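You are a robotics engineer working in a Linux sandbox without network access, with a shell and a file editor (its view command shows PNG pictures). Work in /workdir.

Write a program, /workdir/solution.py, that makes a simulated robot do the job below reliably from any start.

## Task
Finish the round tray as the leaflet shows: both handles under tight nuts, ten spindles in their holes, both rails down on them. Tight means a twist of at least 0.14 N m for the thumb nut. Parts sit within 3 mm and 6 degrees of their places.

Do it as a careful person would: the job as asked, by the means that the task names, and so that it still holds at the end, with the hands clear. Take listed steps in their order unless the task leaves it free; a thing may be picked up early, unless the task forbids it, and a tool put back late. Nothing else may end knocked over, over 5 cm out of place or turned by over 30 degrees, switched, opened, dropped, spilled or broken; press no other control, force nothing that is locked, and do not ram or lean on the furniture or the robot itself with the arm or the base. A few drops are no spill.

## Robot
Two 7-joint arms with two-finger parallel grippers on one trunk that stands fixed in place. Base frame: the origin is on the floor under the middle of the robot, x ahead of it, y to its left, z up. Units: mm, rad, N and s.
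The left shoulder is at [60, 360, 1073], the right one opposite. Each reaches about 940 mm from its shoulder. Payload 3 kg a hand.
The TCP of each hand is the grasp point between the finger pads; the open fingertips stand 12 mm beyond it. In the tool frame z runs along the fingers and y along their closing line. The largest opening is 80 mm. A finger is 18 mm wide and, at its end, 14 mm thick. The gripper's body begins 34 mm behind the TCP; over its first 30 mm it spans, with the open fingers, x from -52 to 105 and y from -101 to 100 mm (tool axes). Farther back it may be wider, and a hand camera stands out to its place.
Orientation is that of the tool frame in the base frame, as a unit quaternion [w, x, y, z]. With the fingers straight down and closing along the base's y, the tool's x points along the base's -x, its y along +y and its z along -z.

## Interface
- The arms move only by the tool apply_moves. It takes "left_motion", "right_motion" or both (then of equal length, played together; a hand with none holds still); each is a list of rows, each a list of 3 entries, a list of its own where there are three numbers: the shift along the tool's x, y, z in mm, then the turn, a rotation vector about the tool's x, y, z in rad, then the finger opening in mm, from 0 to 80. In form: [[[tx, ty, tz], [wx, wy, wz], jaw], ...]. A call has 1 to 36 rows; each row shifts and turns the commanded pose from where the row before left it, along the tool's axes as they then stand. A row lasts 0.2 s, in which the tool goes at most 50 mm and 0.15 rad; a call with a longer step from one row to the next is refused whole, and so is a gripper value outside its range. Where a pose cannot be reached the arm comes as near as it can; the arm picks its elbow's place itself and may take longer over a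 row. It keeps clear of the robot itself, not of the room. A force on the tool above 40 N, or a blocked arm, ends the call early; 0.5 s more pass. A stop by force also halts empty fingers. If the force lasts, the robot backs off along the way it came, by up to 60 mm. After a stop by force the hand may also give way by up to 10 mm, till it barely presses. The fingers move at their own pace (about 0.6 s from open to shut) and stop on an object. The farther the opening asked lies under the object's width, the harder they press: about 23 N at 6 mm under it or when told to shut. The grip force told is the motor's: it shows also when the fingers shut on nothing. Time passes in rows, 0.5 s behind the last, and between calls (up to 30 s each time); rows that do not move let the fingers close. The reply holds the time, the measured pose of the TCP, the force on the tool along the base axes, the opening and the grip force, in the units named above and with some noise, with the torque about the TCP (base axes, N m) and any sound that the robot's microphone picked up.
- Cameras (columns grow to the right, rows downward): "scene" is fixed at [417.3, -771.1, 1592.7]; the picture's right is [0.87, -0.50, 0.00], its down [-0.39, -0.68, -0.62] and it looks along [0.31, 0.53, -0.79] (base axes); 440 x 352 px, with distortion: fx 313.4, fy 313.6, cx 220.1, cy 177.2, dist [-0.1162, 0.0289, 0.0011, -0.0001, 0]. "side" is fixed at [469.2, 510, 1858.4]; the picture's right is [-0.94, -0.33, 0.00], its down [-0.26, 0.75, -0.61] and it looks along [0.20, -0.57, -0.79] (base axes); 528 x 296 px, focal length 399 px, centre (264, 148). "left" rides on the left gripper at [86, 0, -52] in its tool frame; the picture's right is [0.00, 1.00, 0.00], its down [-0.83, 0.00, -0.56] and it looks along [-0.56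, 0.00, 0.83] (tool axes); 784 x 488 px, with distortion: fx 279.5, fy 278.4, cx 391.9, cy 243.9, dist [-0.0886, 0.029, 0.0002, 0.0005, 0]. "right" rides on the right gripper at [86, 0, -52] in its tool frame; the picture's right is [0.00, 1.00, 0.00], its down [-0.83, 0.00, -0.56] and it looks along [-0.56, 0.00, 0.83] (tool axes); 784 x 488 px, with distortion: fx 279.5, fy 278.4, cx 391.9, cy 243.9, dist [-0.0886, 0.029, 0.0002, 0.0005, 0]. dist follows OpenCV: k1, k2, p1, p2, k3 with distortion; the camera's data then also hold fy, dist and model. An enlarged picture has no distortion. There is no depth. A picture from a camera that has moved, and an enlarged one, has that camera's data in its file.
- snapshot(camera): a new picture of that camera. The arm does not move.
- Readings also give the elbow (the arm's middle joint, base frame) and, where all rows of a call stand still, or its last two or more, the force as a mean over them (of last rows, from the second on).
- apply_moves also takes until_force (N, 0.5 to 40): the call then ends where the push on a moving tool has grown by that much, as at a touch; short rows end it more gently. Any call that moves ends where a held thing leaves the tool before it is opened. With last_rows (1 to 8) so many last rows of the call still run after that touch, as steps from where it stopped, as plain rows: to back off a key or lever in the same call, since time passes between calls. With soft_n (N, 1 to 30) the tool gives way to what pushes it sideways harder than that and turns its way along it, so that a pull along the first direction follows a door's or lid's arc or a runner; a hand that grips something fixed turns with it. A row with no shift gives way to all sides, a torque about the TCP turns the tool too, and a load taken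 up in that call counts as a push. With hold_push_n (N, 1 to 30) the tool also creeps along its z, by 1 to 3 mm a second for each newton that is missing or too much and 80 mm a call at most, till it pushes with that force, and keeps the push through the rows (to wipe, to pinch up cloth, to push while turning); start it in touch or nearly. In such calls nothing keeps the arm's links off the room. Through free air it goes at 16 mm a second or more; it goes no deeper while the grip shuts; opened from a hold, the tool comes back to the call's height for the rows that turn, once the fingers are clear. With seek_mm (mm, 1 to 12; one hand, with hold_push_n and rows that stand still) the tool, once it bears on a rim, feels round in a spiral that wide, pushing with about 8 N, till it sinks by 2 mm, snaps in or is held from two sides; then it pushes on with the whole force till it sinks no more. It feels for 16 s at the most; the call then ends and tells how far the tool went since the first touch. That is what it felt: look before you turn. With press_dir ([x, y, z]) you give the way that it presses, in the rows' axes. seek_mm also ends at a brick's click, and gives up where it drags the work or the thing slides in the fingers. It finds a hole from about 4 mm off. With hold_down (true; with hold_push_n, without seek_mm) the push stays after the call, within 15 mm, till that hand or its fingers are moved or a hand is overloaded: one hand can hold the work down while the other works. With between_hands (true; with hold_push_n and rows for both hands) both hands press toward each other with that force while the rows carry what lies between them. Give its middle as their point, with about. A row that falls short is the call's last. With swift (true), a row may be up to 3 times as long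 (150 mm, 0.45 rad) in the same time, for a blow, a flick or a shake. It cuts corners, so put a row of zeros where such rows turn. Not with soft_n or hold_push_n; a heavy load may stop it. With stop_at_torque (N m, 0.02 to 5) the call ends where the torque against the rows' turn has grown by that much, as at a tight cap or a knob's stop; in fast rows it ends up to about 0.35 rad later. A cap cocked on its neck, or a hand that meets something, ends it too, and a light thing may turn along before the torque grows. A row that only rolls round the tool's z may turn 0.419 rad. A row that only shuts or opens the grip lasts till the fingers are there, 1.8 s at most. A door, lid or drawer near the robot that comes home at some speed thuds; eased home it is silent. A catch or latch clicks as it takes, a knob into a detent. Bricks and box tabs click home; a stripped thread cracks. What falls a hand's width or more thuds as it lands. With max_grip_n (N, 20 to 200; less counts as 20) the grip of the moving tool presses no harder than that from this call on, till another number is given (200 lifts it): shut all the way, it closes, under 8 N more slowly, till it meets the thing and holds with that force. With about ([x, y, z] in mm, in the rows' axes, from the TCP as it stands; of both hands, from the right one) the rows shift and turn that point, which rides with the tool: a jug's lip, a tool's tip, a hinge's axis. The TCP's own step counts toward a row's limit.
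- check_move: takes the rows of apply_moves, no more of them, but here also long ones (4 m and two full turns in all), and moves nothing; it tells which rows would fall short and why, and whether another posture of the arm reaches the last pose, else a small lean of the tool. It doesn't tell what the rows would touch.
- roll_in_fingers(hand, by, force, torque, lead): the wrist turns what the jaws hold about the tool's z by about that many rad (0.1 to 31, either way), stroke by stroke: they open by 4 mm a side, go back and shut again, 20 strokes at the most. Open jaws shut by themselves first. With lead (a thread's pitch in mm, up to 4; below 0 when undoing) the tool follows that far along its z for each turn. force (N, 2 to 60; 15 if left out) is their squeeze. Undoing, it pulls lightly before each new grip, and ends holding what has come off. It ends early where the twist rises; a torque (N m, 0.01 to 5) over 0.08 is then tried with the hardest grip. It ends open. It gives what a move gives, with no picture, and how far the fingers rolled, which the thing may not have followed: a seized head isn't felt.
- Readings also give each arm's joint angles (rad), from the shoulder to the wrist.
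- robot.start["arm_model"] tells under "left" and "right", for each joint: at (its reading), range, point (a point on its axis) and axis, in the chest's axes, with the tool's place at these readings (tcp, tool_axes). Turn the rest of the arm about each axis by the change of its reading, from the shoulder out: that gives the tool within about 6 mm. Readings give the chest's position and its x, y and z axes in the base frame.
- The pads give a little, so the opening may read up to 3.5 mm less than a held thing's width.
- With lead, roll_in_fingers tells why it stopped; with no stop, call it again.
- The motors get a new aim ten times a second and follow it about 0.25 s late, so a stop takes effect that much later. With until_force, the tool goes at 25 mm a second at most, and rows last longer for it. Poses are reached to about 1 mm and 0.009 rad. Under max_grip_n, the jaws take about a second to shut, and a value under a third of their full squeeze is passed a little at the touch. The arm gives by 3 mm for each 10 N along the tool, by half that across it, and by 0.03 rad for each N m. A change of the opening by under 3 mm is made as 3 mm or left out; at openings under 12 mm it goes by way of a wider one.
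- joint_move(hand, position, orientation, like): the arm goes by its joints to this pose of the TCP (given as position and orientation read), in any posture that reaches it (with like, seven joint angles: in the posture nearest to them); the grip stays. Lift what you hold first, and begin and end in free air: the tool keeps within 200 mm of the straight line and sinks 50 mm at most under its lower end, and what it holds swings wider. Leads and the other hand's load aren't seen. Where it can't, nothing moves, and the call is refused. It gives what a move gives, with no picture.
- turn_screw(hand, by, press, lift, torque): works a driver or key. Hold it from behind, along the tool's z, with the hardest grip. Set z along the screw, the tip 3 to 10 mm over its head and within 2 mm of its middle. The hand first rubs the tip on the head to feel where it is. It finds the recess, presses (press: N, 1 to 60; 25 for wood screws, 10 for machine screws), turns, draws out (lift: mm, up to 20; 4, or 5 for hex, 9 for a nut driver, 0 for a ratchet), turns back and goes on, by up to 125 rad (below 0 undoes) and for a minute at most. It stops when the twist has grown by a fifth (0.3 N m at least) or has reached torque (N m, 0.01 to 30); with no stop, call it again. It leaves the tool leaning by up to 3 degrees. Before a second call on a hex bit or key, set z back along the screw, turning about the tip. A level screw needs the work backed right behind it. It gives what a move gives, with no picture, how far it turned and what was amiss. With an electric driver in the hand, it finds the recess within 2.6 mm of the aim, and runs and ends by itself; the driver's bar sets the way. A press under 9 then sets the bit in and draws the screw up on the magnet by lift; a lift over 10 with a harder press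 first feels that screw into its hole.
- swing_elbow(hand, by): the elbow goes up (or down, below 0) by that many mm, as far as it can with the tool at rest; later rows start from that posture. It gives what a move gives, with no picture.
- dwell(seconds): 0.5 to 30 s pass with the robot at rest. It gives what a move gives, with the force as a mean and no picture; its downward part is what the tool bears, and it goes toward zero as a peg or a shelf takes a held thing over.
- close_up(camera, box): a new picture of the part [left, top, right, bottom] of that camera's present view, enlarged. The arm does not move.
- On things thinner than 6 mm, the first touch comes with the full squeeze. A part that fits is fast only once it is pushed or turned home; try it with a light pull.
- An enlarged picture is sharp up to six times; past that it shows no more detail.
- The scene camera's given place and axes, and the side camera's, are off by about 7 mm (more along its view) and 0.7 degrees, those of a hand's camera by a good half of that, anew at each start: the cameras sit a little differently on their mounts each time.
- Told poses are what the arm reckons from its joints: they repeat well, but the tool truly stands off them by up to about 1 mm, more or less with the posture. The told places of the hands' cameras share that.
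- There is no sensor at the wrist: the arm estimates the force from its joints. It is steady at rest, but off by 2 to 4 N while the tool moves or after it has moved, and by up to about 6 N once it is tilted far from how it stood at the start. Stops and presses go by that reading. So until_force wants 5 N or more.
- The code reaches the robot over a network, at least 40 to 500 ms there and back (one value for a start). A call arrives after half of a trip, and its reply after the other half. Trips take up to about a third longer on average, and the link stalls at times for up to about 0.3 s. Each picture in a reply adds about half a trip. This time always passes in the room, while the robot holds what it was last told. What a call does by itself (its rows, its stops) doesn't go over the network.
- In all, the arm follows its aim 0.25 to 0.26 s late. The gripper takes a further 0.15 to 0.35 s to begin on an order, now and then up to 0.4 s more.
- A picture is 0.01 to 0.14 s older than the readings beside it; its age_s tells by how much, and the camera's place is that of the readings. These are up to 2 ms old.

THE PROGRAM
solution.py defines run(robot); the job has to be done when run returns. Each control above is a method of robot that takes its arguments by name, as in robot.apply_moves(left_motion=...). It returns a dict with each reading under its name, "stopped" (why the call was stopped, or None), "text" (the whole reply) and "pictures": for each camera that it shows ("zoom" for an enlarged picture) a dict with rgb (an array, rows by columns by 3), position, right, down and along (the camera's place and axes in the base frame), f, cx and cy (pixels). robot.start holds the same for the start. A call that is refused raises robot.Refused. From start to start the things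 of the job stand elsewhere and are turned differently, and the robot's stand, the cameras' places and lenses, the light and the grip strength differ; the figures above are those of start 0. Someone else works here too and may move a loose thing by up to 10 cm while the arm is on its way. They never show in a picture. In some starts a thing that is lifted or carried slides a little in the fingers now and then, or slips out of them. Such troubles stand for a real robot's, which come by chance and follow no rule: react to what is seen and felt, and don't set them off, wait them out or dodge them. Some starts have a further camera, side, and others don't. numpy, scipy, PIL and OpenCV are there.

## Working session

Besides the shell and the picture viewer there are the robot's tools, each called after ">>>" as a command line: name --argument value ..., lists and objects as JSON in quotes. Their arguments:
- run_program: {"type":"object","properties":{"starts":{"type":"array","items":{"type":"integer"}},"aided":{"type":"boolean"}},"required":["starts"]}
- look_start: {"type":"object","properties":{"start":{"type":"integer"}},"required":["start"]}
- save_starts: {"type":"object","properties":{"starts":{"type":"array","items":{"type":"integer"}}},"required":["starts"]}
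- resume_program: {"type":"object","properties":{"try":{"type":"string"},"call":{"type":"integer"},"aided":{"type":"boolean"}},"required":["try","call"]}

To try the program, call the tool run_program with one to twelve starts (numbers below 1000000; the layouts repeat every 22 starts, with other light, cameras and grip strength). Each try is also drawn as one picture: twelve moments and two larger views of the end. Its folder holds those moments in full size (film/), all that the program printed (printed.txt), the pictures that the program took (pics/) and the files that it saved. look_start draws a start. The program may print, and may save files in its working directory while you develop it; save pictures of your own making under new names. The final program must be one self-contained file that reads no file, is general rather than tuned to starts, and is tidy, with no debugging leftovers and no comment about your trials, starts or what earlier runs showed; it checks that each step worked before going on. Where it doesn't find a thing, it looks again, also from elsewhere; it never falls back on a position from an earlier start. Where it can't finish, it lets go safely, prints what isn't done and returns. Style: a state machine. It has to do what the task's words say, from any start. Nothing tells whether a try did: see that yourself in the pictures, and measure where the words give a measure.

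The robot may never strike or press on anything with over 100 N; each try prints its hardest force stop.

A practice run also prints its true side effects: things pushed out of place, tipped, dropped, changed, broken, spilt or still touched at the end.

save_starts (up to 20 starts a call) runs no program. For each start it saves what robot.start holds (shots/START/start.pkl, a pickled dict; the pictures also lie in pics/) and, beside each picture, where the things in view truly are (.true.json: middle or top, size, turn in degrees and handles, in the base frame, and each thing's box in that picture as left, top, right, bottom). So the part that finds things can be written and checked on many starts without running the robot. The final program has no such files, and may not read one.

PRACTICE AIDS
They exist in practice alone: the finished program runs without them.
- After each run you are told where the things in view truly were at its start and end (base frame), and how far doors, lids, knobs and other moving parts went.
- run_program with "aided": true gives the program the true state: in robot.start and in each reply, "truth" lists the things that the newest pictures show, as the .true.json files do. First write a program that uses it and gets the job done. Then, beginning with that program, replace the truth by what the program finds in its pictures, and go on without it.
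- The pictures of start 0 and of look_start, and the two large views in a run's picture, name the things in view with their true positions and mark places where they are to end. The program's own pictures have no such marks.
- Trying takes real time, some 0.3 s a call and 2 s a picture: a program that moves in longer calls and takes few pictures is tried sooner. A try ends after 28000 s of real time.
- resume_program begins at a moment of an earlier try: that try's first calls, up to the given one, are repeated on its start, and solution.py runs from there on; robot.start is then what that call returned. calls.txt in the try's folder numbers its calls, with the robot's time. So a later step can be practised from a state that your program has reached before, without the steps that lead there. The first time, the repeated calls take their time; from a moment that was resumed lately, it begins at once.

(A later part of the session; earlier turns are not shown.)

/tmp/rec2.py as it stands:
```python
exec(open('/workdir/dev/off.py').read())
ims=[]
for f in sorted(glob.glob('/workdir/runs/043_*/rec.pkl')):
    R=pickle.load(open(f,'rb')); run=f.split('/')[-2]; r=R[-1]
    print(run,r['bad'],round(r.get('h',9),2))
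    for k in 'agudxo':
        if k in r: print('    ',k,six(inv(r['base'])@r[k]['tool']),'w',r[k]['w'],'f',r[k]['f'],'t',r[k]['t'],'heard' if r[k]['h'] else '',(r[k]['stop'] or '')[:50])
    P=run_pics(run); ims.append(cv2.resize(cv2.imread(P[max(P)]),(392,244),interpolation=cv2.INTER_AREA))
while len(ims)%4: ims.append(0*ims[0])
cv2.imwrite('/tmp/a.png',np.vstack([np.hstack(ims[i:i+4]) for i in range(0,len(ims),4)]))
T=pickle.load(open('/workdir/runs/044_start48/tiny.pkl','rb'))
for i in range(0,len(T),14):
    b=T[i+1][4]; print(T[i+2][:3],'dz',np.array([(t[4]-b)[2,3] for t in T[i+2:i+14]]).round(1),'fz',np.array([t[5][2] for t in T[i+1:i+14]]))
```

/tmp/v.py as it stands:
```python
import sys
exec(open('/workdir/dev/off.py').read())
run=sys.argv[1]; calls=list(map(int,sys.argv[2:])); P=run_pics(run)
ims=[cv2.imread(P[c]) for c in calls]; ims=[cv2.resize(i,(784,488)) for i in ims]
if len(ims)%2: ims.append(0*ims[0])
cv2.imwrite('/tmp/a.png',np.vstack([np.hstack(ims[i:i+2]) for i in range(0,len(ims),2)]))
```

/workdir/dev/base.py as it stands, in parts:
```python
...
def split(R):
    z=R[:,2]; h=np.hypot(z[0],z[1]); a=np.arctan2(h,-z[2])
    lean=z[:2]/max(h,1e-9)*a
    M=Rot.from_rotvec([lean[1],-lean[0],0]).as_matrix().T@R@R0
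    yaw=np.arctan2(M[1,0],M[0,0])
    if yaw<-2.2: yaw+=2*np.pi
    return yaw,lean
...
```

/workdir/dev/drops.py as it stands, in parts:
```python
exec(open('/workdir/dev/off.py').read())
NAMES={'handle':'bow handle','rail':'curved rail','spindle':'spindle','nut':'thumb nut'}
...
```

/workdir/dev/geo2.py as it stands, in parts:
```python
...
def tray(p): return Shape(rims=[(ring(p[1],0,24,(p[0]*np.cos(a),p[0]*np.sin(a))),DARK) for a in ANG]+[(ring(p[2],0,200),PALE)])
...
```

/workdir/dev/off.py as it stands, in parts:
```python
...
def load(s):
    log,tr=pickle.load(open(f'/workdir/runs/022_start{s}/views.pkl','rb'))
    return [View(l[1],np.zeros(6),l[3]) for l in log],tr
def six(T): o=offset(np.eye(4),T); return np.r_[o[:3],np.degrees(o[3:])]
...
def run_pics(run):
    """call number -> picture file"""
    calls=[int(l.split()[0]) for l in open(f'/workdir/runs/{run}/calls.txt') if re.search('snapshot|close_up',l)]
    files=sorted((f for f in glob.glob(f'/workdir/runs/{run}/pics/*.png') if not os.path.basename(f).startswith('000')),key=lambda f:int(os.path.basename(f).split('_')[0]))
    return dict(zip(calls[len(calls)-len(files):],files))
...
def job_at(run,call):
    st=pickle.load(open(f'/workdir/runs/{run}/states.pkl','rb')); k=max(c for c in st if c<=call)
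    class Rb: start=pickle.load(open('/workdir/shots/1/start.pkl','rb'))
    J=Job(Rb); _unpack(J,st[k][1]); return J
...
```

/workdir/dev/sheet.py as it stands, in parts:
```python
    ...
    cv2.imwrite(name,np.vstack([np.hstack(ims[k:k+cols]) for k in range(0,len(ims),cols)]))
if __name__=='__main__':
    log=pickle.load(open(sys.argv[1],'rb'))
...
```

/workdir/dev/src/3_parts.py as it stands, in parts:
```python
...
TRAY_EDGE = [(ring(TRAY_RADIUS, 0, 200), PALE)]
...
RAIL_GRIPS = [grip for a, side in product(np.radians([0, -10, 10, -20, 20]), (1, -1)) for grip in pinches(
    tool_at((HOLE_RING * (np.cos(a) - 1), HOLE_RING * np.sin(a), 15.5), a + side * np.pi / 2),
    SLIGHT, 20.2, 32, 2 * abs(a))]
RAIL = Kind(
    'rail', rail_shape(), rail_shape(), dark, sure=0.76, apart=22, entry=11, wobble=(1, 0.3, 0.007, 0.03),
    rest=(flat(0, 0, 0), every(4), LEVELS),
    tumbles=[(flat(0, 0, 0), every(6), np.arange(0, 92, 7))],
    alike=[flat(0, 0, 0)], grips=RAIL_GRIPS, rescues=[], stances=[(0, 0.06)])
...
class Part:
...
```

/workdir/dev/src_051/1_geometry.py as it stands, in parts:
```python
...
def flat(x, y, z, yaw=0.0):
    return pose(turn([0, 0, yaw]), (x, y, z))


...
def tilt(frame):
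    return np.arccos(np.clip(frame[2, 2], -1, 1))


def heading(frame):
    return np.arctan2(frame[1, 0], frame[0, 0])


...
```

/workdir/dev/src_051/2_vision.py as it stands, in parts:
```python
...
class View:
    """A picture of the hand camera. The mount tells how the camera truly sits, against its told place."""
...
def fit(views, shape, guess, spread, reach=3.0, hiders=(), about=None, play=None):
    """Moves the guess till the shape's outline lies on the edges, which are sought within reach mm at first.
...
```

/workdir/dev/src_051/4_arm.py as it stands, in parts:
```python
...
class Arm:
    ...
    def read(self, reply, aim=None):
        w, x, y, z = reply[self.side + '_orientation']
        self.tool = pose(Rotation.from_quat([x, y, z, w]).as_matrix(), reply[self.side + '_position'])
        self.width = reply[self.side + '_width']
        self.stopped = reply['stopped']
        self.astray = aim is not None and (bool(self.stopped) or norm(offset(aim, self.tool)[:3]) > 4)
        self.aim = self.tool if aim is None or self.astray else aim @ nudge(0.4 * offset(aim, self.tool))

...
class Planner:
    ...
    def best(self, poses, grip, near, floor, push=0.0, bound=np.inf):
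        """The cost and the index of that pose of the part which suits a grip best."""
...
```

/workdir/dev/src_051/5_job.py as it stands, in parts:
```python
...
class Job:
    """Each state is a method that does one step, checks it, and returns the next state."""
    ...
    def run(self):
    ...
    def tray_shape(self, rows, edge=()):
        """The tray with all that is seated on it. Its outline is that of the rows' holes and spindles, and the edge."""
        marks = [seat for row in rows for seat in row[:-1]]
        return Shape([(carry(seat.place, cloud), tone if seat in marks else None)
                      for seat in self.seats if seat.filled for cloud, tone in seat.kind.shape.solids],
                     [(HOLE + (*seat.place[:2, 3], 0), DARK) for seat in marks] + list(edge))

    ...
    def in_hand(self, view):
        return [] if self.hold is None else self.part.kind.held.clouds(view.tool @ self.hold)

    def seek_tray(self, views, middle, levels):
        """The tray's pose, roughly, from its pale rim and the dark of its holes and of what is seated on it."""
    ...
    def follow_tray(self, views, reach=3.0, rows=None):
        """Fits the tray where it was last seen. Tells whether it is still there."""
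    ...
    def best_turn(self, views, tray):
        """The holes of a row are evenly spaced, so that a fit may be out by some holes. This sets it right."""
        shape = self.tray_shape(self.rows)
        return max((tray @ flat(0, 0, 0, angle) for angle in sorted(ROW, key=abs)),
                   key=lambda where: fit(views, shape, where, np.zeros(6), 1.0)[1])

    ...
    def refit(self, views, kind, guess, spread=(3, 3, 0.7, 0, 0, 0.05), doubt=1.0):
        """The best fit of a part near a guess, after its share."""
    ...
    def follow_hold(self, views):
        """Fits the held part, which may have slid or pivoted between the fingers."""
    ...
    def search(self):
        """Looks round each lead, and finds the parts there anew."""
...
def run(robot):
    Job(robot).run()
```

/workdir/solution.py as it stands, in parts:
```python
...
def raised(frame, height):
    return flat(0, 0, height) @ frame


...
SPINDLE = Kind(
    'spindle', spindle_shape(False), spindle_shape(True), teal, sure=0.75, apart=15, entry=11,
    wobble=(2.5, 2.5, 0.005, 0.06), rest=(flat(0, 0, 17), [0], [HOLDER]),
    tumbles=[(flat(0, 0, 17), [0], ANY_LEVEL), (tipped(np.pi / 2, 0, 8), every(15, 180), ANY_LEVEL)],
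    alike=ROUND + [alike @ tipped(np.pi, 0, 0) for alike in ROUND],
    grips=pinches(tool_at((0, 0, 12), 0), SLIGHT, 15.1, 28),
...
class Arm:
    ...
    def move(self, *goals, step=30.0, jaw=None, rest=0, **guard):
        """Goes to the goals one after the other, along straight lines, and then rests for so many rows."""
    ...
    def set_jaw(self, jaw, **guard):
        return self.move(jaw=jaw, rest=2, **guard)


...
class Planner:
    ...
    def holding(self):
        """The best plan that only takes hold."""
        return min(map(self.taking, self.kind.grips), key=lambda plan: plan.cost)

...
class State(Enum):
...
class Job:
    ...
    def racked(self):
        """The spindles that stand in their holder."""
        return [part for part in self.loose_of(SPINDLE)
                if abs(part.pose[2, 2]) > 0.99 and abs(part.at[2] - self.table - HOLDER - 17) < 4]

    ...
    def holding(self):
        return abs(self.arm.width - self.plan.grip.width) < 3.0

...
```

View /tmp/a.png

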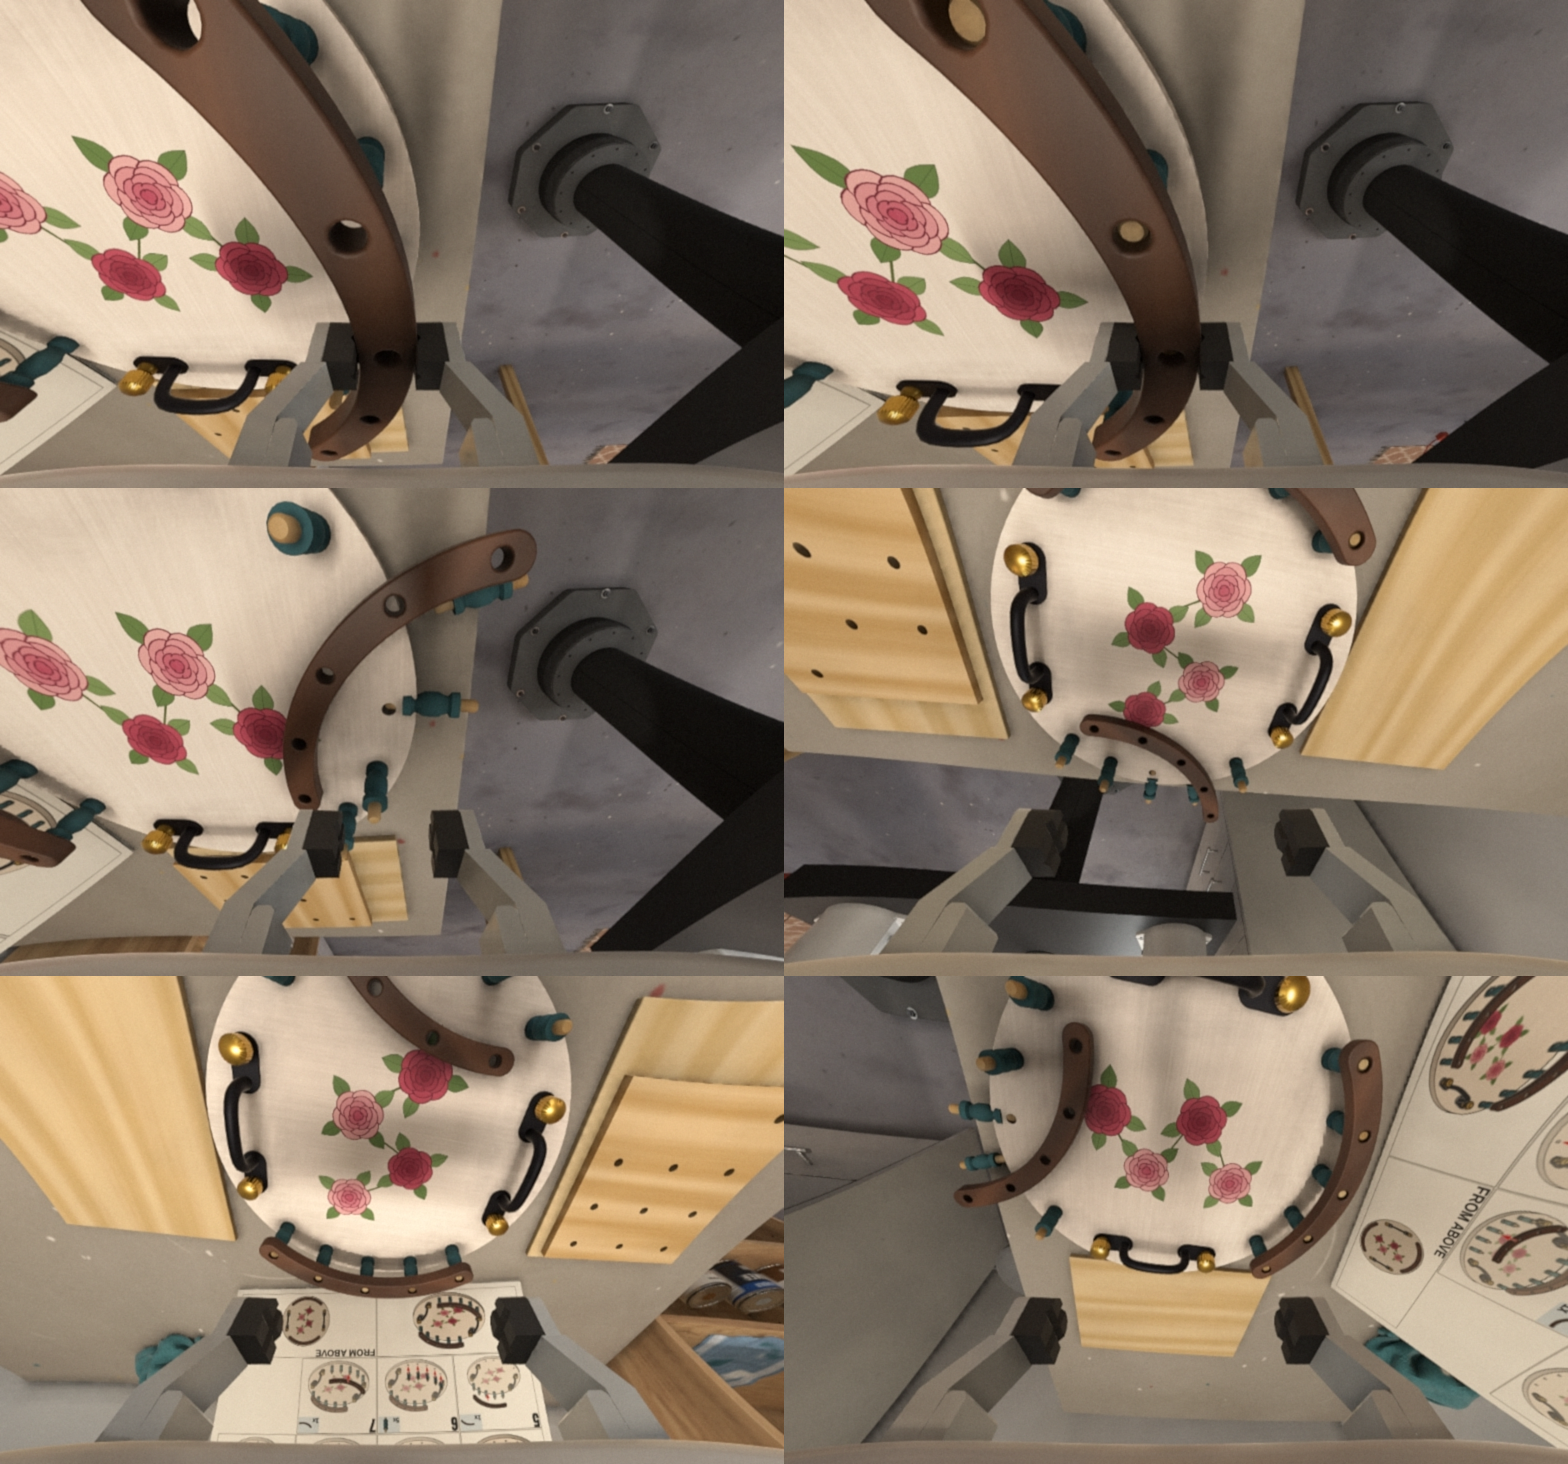

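```bash
cd /workdir && sed -i '/run_pics\|len(ims)\|imwrite/d' /tmp/rec2.py && python3 /tmp/rec2.py | grep -v '^     a' ; df -h /workdir | tail -1
```

```text
043_start29 held -0.3
     g [ 0.01 -0.34  0.19 -0.16  0.    0.34] w 20.0 f [-1.2  1.1  1.3] t [-0.07 -0.09 -0.03]  
     u [ 0.45  0.64 -2.11 -0.08  0.08 -0.15] w 20.0 f [-0.8  0.6  0.4] t [-0.15  0.04 -0.12]  
     d [-0.29 -0.23  0.59 -0.08  0.08 -0.15] w 20.3 f [-0.7  0.6  0.7] t [ 0.04  0.04 -0.01]  
043_start31 held -0.35
     g [-0.   -0.42  0.47 -0.16  0.    0.02] w 20.0 f [ 1.4 -0.1  0.1] t [-0.08  0.22  0.  ]  
     u [-0.49  0.48 -1.73 -0.16  0.    0.02] w 20.0 f [ 0.9 -0.5 -0.3] t [-0.07  0.12 -0.06]  
     d [-0.39  0.68  0.67 -0.08  0.24  0.02] w 20.8 f [-0.4  0.8  0.7] t [-0.2  -0.11  0.03]  
043_start32 open 0.05
     g [ 0.11 -0.   -0.24 -0.08 -0.08  0.13] w 19.9 f [-0.2 -0.1 -0.6] t [-0.08  0.06 -0.13]  
     u [ 0.11 -0.   -2.04 -0.08 -0.08  0.13] w 19.9 f [-0.1 -0.1 -0.9] t [ 0.   -0.02 -0.14]  
     d [-0.81  0.46 -0.64 -0.08 -0.08  0.13] w 19.9 f [ 0.8  0.1 -1.2] t [ 0.1   0.15 -0.05]  
     o [-0.81  0.36 -0.04 -0.33  0.15  0.13] w 26.6 f [ 0.3 -0.3 -1. ] t [-0.11  0.12 -0.13] heard 
043_start33 regrip 9
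     g [ 0.29  0.64  0.34  0.01  0.32 -0.07] w 6.9 f [0.4 0.4 1.4] t [-0.04 -0.05  0.2 ] heard 
043_start47 held -0.39
     g [-0.3  -0.14 -0.04  0.07 -0.25  0.34] w 20.0 f [-0.9  0.1  0.8] t [-0.02 -0.24 -0.13]  
     u [ 0.69 -0.29 -2.34  0.16 -0.17 -0.15] w 20.0 f [-1.5  0.3  0.4] t [-0.12 -0.18 -0.1 ]  
     d [ 0.5  -0.18  0.76  0.08 -0.08 -0.15] w 0.0 f [-2.  -0.3  0.6] t [ 0.13 -0.2   0.06] heard stopped in row 5 (right hand): the held thing left
043_start48 held -0.16
     g [ 0.57 -0.13  0.55  0.16 -0.01 -0.09] w 19.9 f [-0.4  1.4  0.6] t [-0.23 -0.19  0.18]  
     u [ 0.57 -0.13 -1.65  0.16 -0.01 -0.58] w 19.9 f [0.9 0.2 0.3] t [-0.22 -0.25  0.11]  
     d [ 0.47 -0.02  0.75  0.16 -0.01 -0.58] w 20.3 f [0.  0.9 0.9] t [-0.33 -0.27 -0.01]  
043_start52 held -0.25
     g [-0.73 -0.12 -0.44 -0.24 -0.08  0.07] w 20.0 f [-1.   0.9 -2.4] t [ 0.02 -0.04 -0.04]  
     u [-0.44 -0.33 -2.64 -0.24 -0.08  0.07] w 20.0 f [-1.5  1.3 -2.9] t [-0.03 -0.26  0.05]  
     d [-0.33 -0.14 -0.14 -0.17 -0.16 -0.42] w 20.4 f [-1.2  0.7 -1.1] t [-0.06 -0.18  0.12]  
(0.1, 1, 2) dz [ 0.   0.   0.   0.   0.   0.  -0.5 -0.7 -0.7 -0.7 -0.7 -0.7] fz [-1.1 -1.  -1.1 -1.  -1.1 -1.  -1.  -0.9 -1.  -0.9 -0.9 -0.9 -0.9]
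(0.2, 1, 2) dz [ 0.1  0.1  0.1 -1.2 -1.2 -1.2 -1.2 -1.2 -1.7 -1.7 -1.8 -2.9] fz [-0.8 -0.8 -0.7 -0.7 -0.7 -0.6 -0.6 -0.7 -0.6 -1.1 -1.1 -1.1 -1.3]
(0.4, 1, 2) dz [ 0.1  0.1 -1.2 -1.2 -2.3 -2.2 -2.2 -3.4 -3.3 -3.3 -4.4 -4.4] fz [-0.8 -0.9 -0.9 -0.3 -0.4 -0.8 -0.8 -0.9 -0.9 -0.9 -1.   0.3  0.3]
(0.1, 3, 2) dz [ 0.  -0.9 -0.9 -0.9 -0.9 -2.2 -2.2 -2.2 -2.2 -3.2 -3.3 -3.3] fz [-0.5 -0.6 -0.7 -0.8 -0.7 -0.7  0.   0.   0.   0.   0.2  0.1  0.1]
(0.2, 1, 0) dz [ 0.1  0.  -1.2 -1.1 -1.1 -1.1 -1.1 -1.1 -2.5 -2.3 -2.3 -2.3] fz [0.7 0.7 0.8 0.3 0.2 0.2 0.2 0.2 0.2 1.  1.  1.  1. ]
/dev/vda        252G   12G   70G  14% /
```

```bash
cd /workdir && cat > /tmp/rl.py <<'E'
import os; os.environ['OMP_NUM_THREADS']=os.environ['OPENBLAS_NUM_THREADS']='1'
exec(open('/workdir/dev/off.py').read())
def pic(P,c,mount,w):
    p=json.load(open(P[c][:-4]+'.json')); p['rgb']=cv2.imread(P[c])[:,:,::-1]; return View(p,mount,w)
def tool_of(P,c):
    p=json.load(open(P[c][:-4]+'.json')); p['rgb']=np.zeros((2,2,3)); return View(p,np.zeros(6),80).tool
def calibrated(run):
    P=run_pics(run)
    class Rb: start=pickle.load(open('/workdir/shots/1/start.pkl','rb'))
    J=Job(Rb); cs=sorted(P); v=[pic(P,c,np.zeros(6),80) for c in cs[:9]]
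    J.tray=J.seek_tray(v[:2],(750,-300),1053-np.arange(150,420,8)); views=v[2:]
    found=J.seek_tray(views[:4],J.tray[:3,3],J.tray[2,3]+np.arange(-24,25,4))
    for reach in (12,6,2):
        found,share=fit(views,J.tray_shape(J.rows,TRAY_EDGE),found,(6,6,6,0,0,0.04),reach,play=(4,4,4,0.01,0.01,0.01)); found=J.best_turn(views,found)
    J.mount,J.tray,J.home=views[0].mount,found,found
    return J,P
def work(run):
    J,P=calibrated(run); cs=[c for c in sorted(P) if 'zoom' not in P[c]]; T={c:tool_of(P,c) for c in cs}; out=[]
    for i,c in enumerate(cs[2:-1],2):
        z=[T[k][2,3] for k in cs[i-1:i+2]]
        if 805<z[1]<814 and 18<z[0]-z[1]<26 and 40<z[2]-z[1]<50:
            far=T[c][0,3]>740; seat=J.seats[11 if far else 17]
            for s in J.seats: s.filled=J.seats.index(s)<J.seats.index(seat)
            J.seat=seat; J.part=Part(RAIL,np.eye(4)); best=None
            v0,v1,v2=pic(P,cs[i-1],J.mount,20),pic(P,c,J.mount,20),pic(P,cs[i+1],J.mount,32)
            for g in RAIL_GRIPS:
                if tilt(g.tool)<np.pi-0.01: continue
                J.hold=inv(g.tool); tr=v1.tool@J.hold@inv(seat.place); tr=flat(*tr[:2,3],J.home[2,3],heading(tr))
                if abs(heading(tr)-heading(J.home))<0.4:
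                    sh=fit([v0],J.tray_shape(J.rows,TRAY_EDGE),tr,(4,4,1,0,0,.03),4,J.in_hand(v0))
                    s2=fit([v0],J.tray_shape(J.rows),sh[0],np.zeros(6),1,J.in_hand(v0))[1]+fit([v0],RAIL.held,v0.tool@J.hold,(1,1,1,.01,.03,.01),2.5)[1]
                    if best is None or sh[1]+s2>best[0]: best=sh[1]+s2,sh[0],J.hold
            _,J.tray,J.hold=best
            J.follow_hold([v0]); J.follow_tray([v0],2.); J.follow_hold([v1]); a=six(inv(J.tray@seat.place)@v1.tool@J.hold); t0=J.tray
            J.follow_tray([v1],2.); b=six(inv(J.tray@seat.place)@v1.tool@J.hold); held=v1.tool@J.hold
            J.hold=None; seat.filled=True; J.follow_tray([v2]); sh,R=J.refit([v2],RAIL,J.tray@seat.place,(1,1,2,.04,.04,.01))
            out.append(f"{run[4:]} {c} {'far ' if far else 'near'} rel {a} tray2 {b[:3]} landed {sh:.2f} {six(inv(J.tray@seat.place)@R)}")
    return out
if __name__=='__main__':
    from multiprocessing import Pool
    with Pool(6) as p:
        for o in p.map(work,sorted(os.path.basename(d) for d in glob.glob(f'/workdir/runs/{sys.argv[1]}_*'))): print('\n'.join(o))
E
nproc; time python3 /tmp/rl.py 053; python3 /tmp/rl.py 051
```

```text
2
start67 791 far  rel [-0.13  0.07  1.12  0.08 -0.03 -0.01] tray2 [ 0.08 -0.16  1.25] landed 0.97 [-0.   -0.1   0.56  0.06  0.29 -0.13]
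start67 967 near rel [ 0.62 -0.24  0.81 -0.02  0.12  0.07] tray2 [ 0.28 -0.06  0.49] landed 0.95 [ 0.2  -0.27 -0.43 -0.    0.57  0.  ]
start68 680 far  rel [-0.08  0.31  0.59 -0.02  0.12 -0.05] tray2 [-0.26  0.35  0.52] landed 0.99 [-0.17 -0.08 -0.39  0.17  0.09  0.05]
start68 856 near rel [ 0.69  0.17  0.97 -0.03 -0.26  0.03] tray2 [1.04 0.25 0.59] landed 0.99 [ 0.77  0.02  0.3   0.04  0.33 -0.06]

start70 637 far  rel [-0.28  0.32  1.09  0.09  0.15 -0.23] tray2 [-0.37  0.17  0.96] landed 0.98 [-0.02 -0.25 -0.16  0.14  0.34 -0.36]
start70 813 near rel [-0.11  0.44  1.72  0.01 -0.06 -0.02] tray2 [-0.08  0.29  1.56] landed 0.83 [ 0.1   0.1  -0.05 -0.07 -0.29 -0.03]
start71 678 far  rel [ 0.01 -0.54  0.82 -0.2  -0.16 -0.02] tray2 [ 0.27 -0.45  1.05] landed 0.95 [ 0.01 -0.12  0.55 -0.09  0.51  0.27]
start71 854 near rel [ 0.31 -0.21  0.57 -0.03 -0.17  0.02] tray2 [ 0.21 -0.03  0.83] landed 0.97 [-0.03  0.08 -0.34  0.13  0.63 -0.12]
start72 641 far  rel [-0.08 -0.13  1.61  0.01 -0.13 -0.41] tray2 [-0.06  0.16  1.87] landed 0.96 [ 0.36 -0.27 -0.25  0.03  0.49  0.09]
start72 818 near rel [ 0.18 -0.47  0.74 -0.05 -0.03  0.18] tray2 [ 0.02 -0.42  0.51] landed 0.13 [-0.32 -0.15 -0.71 -0.98 -0.87 -0.33]
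start73 667 far  rel [-0.12 -0.07  1.56 -0.05 -0.28  0.01] tray2 [ 0.5  -0.18  1.21] landed 0.97 [0.33 0.   0.33 0.18 0.61 0.18]
start73 843 near rel [-0.08  0.29  0.51  0.24  0.18 -0.05] tray2 [-0.24  0.31  0.43] landed 0.95 [-0.29  0.3  -0.85 -0.07  0.72 -0.09]
start74 665 far  rel [-0.12 -0.04  0.89 -0.38  0.12  0.03] tray2 [-0.2  -0.36  0.78] landed 0.98 [-0.58 -0.26 -0.2   0.13  0.27  0.09]
start74 841 near rel [ 0.32  0.78  1.   -0.18  0.19  0.11] tray2 [0.5  0.68 0.91] landed 0.11 [ 0.33  0.1   0.46 -0.53  0.08 -0.12]
start75 644 far  rel [ 0.5   0.53  1.13 -0.02 -0.04 -0.26] tray2 [0.44 0.13 0.98] landed 0.97 [-0.16  0.71  0.1  -0.01  0.4   0.34]
start75 820 near rel [-0.52 -0.04  1.24  0.12 -0.06 -0.3 ] tray2 [-0.82 -0.28  1.35] landed 0.98 [ 0.42 -0.01  0.23  0.18  0.53 -0.05]
start76 766 far  rel [-0.03  0.04  1.8  -0.36 -0.06 -0.16] tray2 [0.2  0.11 1.95] landed 0.98 [ 0.04 -0.22 -0.64  0.22  0.93 -0.27]
start77 678 far  rel [-0.12  0.37  2.01  0.07 -0.26  0.19] tray2 [0.08 0.29 2.06] landed 0.99 [-0.03  0.36 -0.52  0.16  0.56  0.12]
start77 856 near rel [ 0.41  0.44  1.69 -0.3   0.29  0.16] tray2 [0.78 0.33 1.51] landed 0.35 [-1.95  0.9   0.16 -2.55 -2.16 -0.61]
start77 1197 near rel [ 0.02  0.16  0.86 -0.06 -0.44  0.44] tray2 [0.21 0.15 0.79] landed 0.98 [-0.02  0.11 -0.23  0.05  0.74  0.16]
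start78 791 far  rel [-0.34  0.16  1.44  0.31  0.02  0.06] tray2 [-0.48  0.2   1.47] landed 0.99 [-0.27 -0.4   0.53  0.2   0.26 -0.09]
start78 992 near rel [-0.62  0.42  0.95  0.01  0.26  0.03] tray2 [-0.64  0.25  0.77] landed 0.97 [ 0.07 -0.31 -0.85 -0.14  0.36 -0.02]
start55 652 far  rel [ 0.18  0.08  1.38 -0.26 -0.12  0.14] tray2 [ 0.7  -0.28  1.27] landed 0.99 [ 0.04  0.    0.4   0.1   0.15 -0.23]
start55 828 near rel [-0.42  0.18  0.59  0.08  0.1   0.19] tray2 [-0.3   0.09  0.52] landed 0.96 [-0.33  0.32 -0.14  0.03  0.28 -0.01]
start56 701 far  rel [ 0.11  0.44  1.41 -0.08  0.01 -0.04] tray2 [0.27 0.45 1.36] landed 0.98 [-0.14  0.41 -0.78  0.22  0.7  -0.  ]
start56 877 near rel [-0.22 -0.38  1.35 -0.18 -0.27  0.06] tray2 [-0.34 -0.43  1.01] landed 0.96 [-0.2   0.16 -0.64 -0.11  0.51 -0.04]
start57 654 far  rel [ 0.66 -0.51  0.63 -0.09  0.11 -0.14] tray2 [ 0.59 -0.25  0.68] landed 0.69 [ 0.12  0.23 -0.58  0.73 -0.37  0.2 ]
start57 871 near rel [-0.19  0.59  1.62  0.2   0.15  0.14] tray2 [-0.13  0.53  1.73] landed 0.94 [-0.25 -0.2  -0.58 -0.12  0.32 -0.17]
start57 982 far  rel [ 0.35 -2.52  1.45  0.13 -0.35 -0.98] tray2 [ 0.35 -2.52  1.45] landed 0.96 [ 0.27 -2.11 -0.51  0.01  1.41 -0.39]
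start58 695 far  rel [-0.45  0.55  0.49  0.05 -0.11 -0.16] tray2 [-0.71  0.64  0.3 ] landed 0.99 [ 0.14 -0.23  0.03  0.1   0.53  0.16]
start59 737 far  rel [ 0.48  0.32  0.99  0.08 -0.22 -0.03] tray2 [0.65 0.38 1.  ] landed 0.97 [ 0.2   0.14 -0.14  0.23  0.27 -0.  ]
start59 986 near rel [-0.84 -0.3   0.81 -0.06 -0.02  0.16] tray2 [-0.58 -0.41  0.7 ] landed 0.97 [-0.18 -0.09 -0.77 -0.16  0.61 -0.05]
start60 928 far  rel [ 0.6  -0.43  0.28 -0.16 -0.26 -0.25] tray2 [ 0.74 -0.37  0.38] landed 0.99 [ 0.17 -0.65 -0.14  0.13  0.73  0.06]
start60 1185 near rel [-0.26  0.92  0.51 -0.19 -0.2   0.37] tray2 [-0.01  0.92  0.12] landed 0.97 [-0.09  0.05 -0.18  0.1   0.68  0.16]
start61 697 far  rel [ 0.05  0.68  1.36  0.03 -0.5  -0.11] tray2 [-0.04  0.44  1.26] landed 0.95 [-0.29 -0.29 -0.05 -0.02  1.16 -0.12]
start62 654 far  rel [ 0.32  0.65  0.81 -0.1   0.04  0.25] tray2 [0.76 0.59 0.65] landed 0.97 [ 0.42  0.66 -0.08  0.11  0.38  0.25]
start62 838 near rel [ 0.28 -0.64  1.2  -0.05  0.15  0.11] tray2 [ 0.12 -0.56  1.38] landed 0.96 [ 0.19 -0.45 -0.45 -0.04  0.49  0.05]
start63 692 far  rel [-0.21  0.15  0.74 -0.21 -1.15 -0.3 ] tray2 [-0.18  0.19  0.86] landed 0.96 [-0.31  0.32  0.31  0.16  0.36  0.09]
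start63 868 near rel [-0.12 -0.53  0.67 -0.01 -0.38 -0.25] tray2 [ 0.03 -0.56  0.46] landed 0.96 [ 0.05 -0.29 -0.39 -0.17  0.23 -0.3 ]
start64 655 far  rel [-0.55  0.39  0.87 -0.08 -0.28  0.1 ] tray2 [-0.55  0.18  0.61] landed 0.93 [-0.14  0.39 -0.48  0.12  0.92 -0.03]
start64 832 near rel [ 0.72 -0.43  1.21  0.02  0.06  0.18] tray2 [ 0.51 -0.38  0.97] landed 0.96 [-0.03 -0.22 -0.46 -0.04  0.51 -0.19]
start65 665 far  rel [-0.29 -0.07  1.17  0.01 -0.08 -0.04] tray2 [-0.47 -0.32  1.38] landed 0.99 [-0.48 -0.36 -0.11 -0.01  0.59  0.06]
start65 841 near rel [ 0.42 -0.14  0.6   0.15  0.05 -0.2 ] tray2 [ 0.74 -0.4   0.66] landed 0.96 [ 0.49 -0.41 -0.24  0.08  0.55 -0.26]
start66 657 far  rel [ 0.36  0.21  1.44 -0.09 -0.02 -0.3 ] tray2 [0.36 0.31 1.38] landed 0.99 [ 0.24 -0.5  -0.33  0.21  0.68 -0.21]
start66 833 near rel [ 0.24 -0.44  0.81 -0.03 -0.1  -0.05] tray2 [-0.03 -0.38  0.46] landed 0.98 [-0.25 -0.44 -0.05 -0.1   0.3  -0.1 ]
real	0m46.748s
user	1m29.788s
sys	0m1.235s
```

```bash
cd /workdir && cat > /tmp/rs.py <<'E'
import glob,re,collections
C=collections.Counter()
for f in sorted(glob.glob('/workdir/runs/0[2-5]*/debug.txt')):
    L=open(f).read().split('\n'); st=[(i,l) for i,l in enumerate(L) if l.startswith('==')]; run=f.split('/')[-2]
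    for (i,l),(j,m) in zip(st,st[1:]+[(len(L),'== END')]):
        if l.startswith('== CHECK') and 'rail' in l:
            side='near' if 'near' in l else 'far'
            first=next((x for x in L[i:j] if 'fit rail' in x),'')
            sh=re.search(r'r[\d.]+ ([\d.]+)',first); sh=float(sh[1]) if sh else -1
            ok=sh>0.8; C[run[:3],side,ok]+=1
            if not ok: print(run,l,sh,m[:20],[x.strip()[:150] for x in L[i-3:i] if '#' in x][-1:])
print(sorted(C.items()))
for s in ('near','far'): print(s,sum(v for k,v in C.items() if k[1]==s and k[2]),sum(v for k,v in C.items() if k[1]==s and not k[2]))
E
python3 /tmp/rs.py; grep -h -o ' g[0-9]* ' runs/051_start55/debug.txt | sort | uniq -c; python3 /tmp/v.py 053_start77 856 861
```

```text
041_start29 == CHECK call 1301 t2778 cpu288 near rail try2 0.8 == SEARCH call 1321  ['#1301 t2778 apply n2 [ 599.3 -269.3  809.9] y1.56 [-0.   -0.01] f [-0.6  3.5 -1.3] w 32.2']
041_start29 == CHECK call 1416 t3022 cpu326 near rail try3 0.25 == SEARCH call 1436  ['#1416 t3022 apply n2 [ 599.4 -270.2  809.8] y1.56 [-0.  0.] f [-1.2  1.7 -0.9] w 32.2']
041_start29 == CHECK call 1519 t3243 cpu354 near rail try4 0.54 == SEARCH call 1539  ['#1519 t3243 apply n2 [ 599.5 -269.6  813.8] y1.56 [-0.01 -0.  ] f [ 0.5  2.3 -0.2] w 32.2']
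041_start29 == CHECK call 1672 t3538 cpu387 near rail try5 0.27 == SEARCH call 1692  ["#1672 t3538 apply n2 [ 602.6 -273.7  810.5] y1.58 [-0.  0.] f [-1.8  2.7 -0.5] w 32.2   ['stops so far: 1, the hardest at 40 N']"]
041_start29 == CHECK call 2101 t4395 cpu546 near rail try6 0.37 == SEARCH call 2121  ["#2101 t4395 apply n2 [ 602.6 -274.2  809.8] y1.58 [-0. -0.] f [-2.1  3.3 -1. ] w 32.2   ['stops so far: 1, the hardest at 40 N']"]
041_start29 == CHECK call 2160 t4515 cpu567 near rail try7 0.27 == SEARCH call 2180  ["#2160 t4515 apply n2 [ 602.1 -273.4  810.6] y1.57 [-0.    0.01] f [-3.6  1.2 -0.5] w 32.2   ['stops so far: 1, the hardest at 40 N']"]
041_start29 == CHECK call 2577 t5352 cpu725 near rail try8 0.28 == SEARCH call 2597  ["#2577 t5352 apply n2 [ 601.9 -273.4  810.4] y1.57 [-0.01 -0.  ] f [-0.7  2.7  1.2] w 32.2   ['stops so far: 1, the hardest at 40 N']"]
041_start29 == CHECK call 2704 t5614 cpu761 near rail try9 0.27 == SEARCH call 2724  ["#2704 t5614 apply n2 [ 602.1 -274.3  810.6] y1.58 [ 0.   -0.01] f [-1.7  3.9  1.1] w 32.2   ['stops so far: 1, the hardest at 40 N']"]
041_start29 == CHECK call 2834 t5876 cpu794 near rail try10 0.25 == SEARCH call 2854  ["#2834 t5876 apply n2 [ 601.8 -274.6  811.3] y1.58 [-0.  0.] f [ 0.4  0.8 -0.3] w 32.2   ['stops so far: 1, the hardest at 40 N']"]
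042_start52 == CHECK call 849 t1835 cpu45 near rail try1 0.23 == SEARCH call 877 t ['#849 t1835 apply n2 [ 614.8 -274.1  809.3] y1.53 [-0.01 -0.  ] f [ 0.1 -0.8 -0.7] w 32.2']
045_start29 == CHECK call 212 t407 cpu28 near rail try1 0.77 == CHOOSE call 215 t ['#212 t407 apply n2 [ 618.8 -264.6  810.1] y1.54 [0. 0.] f [-0.7  1.7 -0.2] w 32.2']
045_start31 == CHECK call 207 t346 cpu28 near rail try1 0.2 == SEARCH call 227 t ["#207 t346 apply n2 [ 605.7 -253.1  809.3] y1.56 [0. 0.] f [ 0.6  0.7 -0.8] w 32.0   ['heard: thud, thud']"]
045_start31 == CHECK call 518 t874 cpu97 near rail try2 0.34 == SEARCH call 538 t ['#518 t874 apply n2 [ 605.4 -249.9  810.4] y1.54 [-0.    0.05] f [ 0.6 -0.5 -0.3] w 32.0']
045_start33 == CHECK call 228 t454 cpu28 near rail try1 0.3 == SEARCH call 248 t ['#228 t454 apply n2 [ 601.2 -254.6  809.7] y1.52 [0. 0.] f [ 2.1 -0.8  1.5] w 31.7']
045_start33 == CHECK call 429 t871 cpu83 near rail try2 0.12 == SEARCH call 465 t ["#429 t871 apply n2 [ 600.4 -252.1  810.5] y1.49 [0. 0.] f [ 0.9 -0.7  0.2] w 32.0   ['heard: thud']"]
045_start36 == CHECK call 276 t474 cpu33 near rail try1 0.15 == SEARCH call 296 t ['#276 t474 apply n2 [ 611.1 -264.1  809.4] y1.61 [-0.    0.01] f [ 0.7 -0.9  0. ] w 31.9']
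045_start47 == CHECK call 240 t413 cpu30 near rail try1 0.19 == SEARCH call 260 t ['#240 t413 apply n2 [ 629.3 -257.4  809.1] y1.52 [-0.  0.] f [-2.  -0.3  1. ] w 32.0']
045_start48 == CHECK call 215 t434 cpu30 near rail try2 0.16 == SEARCH call 235 t ['#215 t434 apply n2 [ 614.7 -253.   813.4] y1.49 [-0.  0.] f [-0.4  0.6 -0.4] w 31.8']
045_start52 == CHECK call 249 t501 cpu29 near rail try1 0.25 == SEARCH call 269 t ['#249 t501 apply n2 [ 625.4 -266.6  812.2] y1.53 [-0.  0.] f [ 0.   0.8 -0.4] w 32.2']
045_start52 == CHECK call 463 t943 cpu66 near rail try2 0.33 == SEARCH call 483 t ['#463 t943 apply n2 [ 625.9 -265.7  809. ] y1.53 [ 0. -0.] f [-0.2  1.  -0.3] w 32.2']
045_start52 == CHECK call 790 t1660 cpu161 near rail try3 -1 == SEARCH call 826 t ['#790 t1660 apply n2 [ 625.1 -267.   809.7] y-1.61 [0.01 0.01] f [-1.7  0.2  0.8] w 32.2']
046_start36 == CHECK call 276 t0 cpu0 near rail try1 0.15 == SEARCH call 296 t []
047_start47 == CHECK call 240 t0 cpu0 near rail try1 0.19 == SEARCH call 260 t []
051_start57 == CHECK call 656 t1247 cpu43 far rail try1 0.69 == CHOOSE call 659 t ['#656 t1247 apply n2 [ 827.4 -331.3  811. ] y1.25 [0.03 0.08] f [ 0.4 -2.2  0.8] w 31.9']
[(('029', 'far', True), 2), (('029', 'near', True), 1), (('034', 'far', True), 5), (('034', 'near', True), 3), (('037', 'far', True), 6), (('037', 'near', True), 3), (('041', 'far', True), 3), (('041', 'near', False), 9), (('041', 'near', True), 1), (('042', 'far', True), 7), (('042', 'near', False), 1), (('042', 'near', True), 6), (('045', 'near', False), 11), (('045', 'near', True), 1), (('046', 'near', False), 1), (('046', 'near', True), 1), (('047', 'near', False), 1), (('050', 'far', True), 8), (('050', 'near', True), 6), (('051', 'far', False), 1), (('051', 'far', True), 12), (('051', 'near', True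), 11), (('052', 'near', True), 1)]
near 34 23
far 43 1
      4  g25 
     12  g26 
     14  g27 
      8  g28 
      2  g29 
      8  g38 
    159  g39 
     13  g40 
```

View /tmp/a.png

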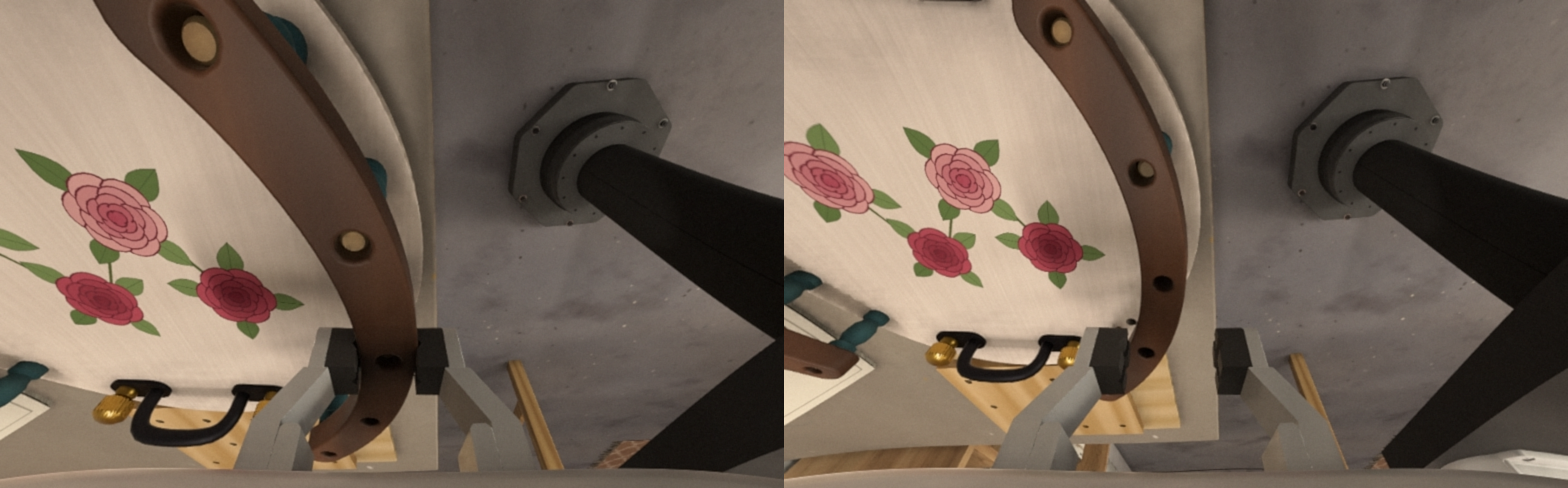

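```bash
cd /workdir && cat dev/build.py; grep -h FIRST runs/04[345]_*/debug.txt | awk '{print $2}' | sort | uniq -c; cat > /tmp/x14.py <<'E'
rng = np.random.default_rng(int(time.time() * 1000) % 1000003); LOG = []
_missing = Job.missing
Job.missing = lambda self, kind: _missing(self, kind) if self.seat is None else 0
def HOOK(job, state):
    if state is State.CHOOSE and not job.seats[2].done:
        for s in job.seats[2:6] + [job.seats[11], job.seats[17]]: s.done = True
    if state is State.SEARCH and job.seat is not None and job.seat.kind is SPINDLE and len(job.racked()) < 9 and job.leads:
        job.leads = [p for p in job.leads if norm((p - job.tray[:3, 3])[:2]) > 100]
    if state is State.CHECK and job.seat.kind is SPINDLE:
        arm = job.arm; base = arm.tool.copy(); last = {}; rd = arm.read; res = []
        def read(reply, aim=None): last['t'] = reply['text']; rd(reply, aim)
        arm.read = read; ok = True
        for n in range(13):
            arm.move(raised(base, 2), base, step=2, rest=1, jaw=28); arm.set_jaw(0); g = arm.tool.copy()
            if not job.holding(): ok = False; arm.set_jaw(28); break
            if n == 12: arm.set_jaw(28); break
            arm.move(raised(base, 3.5), raised(base, 1.7), step=1.2, rest=2); res.append(round((arm.tool - g)[2, 3], 1))
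            arm.set_jaw(28)
            if 'thud' in last['t']: ok = False; break
        del arm.read
        print(job.seat.name, len(res), 'h%.1f' % np.mean(res or [0]), 'ok' if ok else 'OUT', end='; ')
        arm.move(raised(arm.aim, 20), step=5); job.seat.filled = ok; job.seat.done = True
        return State.CHOOSE
    if state is State.INSPECT or _n['calls'] > 900: return None
    return state
Job.review = lambda self, views: None
E
python3 dev/build.py dev /tmp/x14.py && tail -5 solution.py | cut -c1-100
```

```text
"""python3 dev/build.py final | dev [run_folder call] [extra.py]"""
import sys,glob,pickle
src=''.join(open(f).read() for f in sorted(glob.glob('/workdir/dev/src/*.py')))
if sys.argv[1]=='dev':
    src+=open('/workdir/dev/debug.py').read(); a=sys.argv[2:]
    if a and not a[0].endswith('.py'):
        st=pickle.load(open(f'/workdir/runs/{a[0]}/states.pkl','rb'))[int(a[1])]; src+='RESUME = %r\n'%pickle.dumps(st); a=a[2:]; print('resume in',st[0])
    if a: src+=open(a[0]).read()
open('/workdir/solution.py','w').write(src); compile(src,'solution.py','exec')
      1 False
     19 True
        arm.move(raised(arm.aim, 20), step=5); job.seat.filled = ok; job.seat.done = True
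        return State.CHOOSE
    if state is State.INSPECT or _n['calls'] > 900: return None
    return state
Job.review = lambda self, views: None
```

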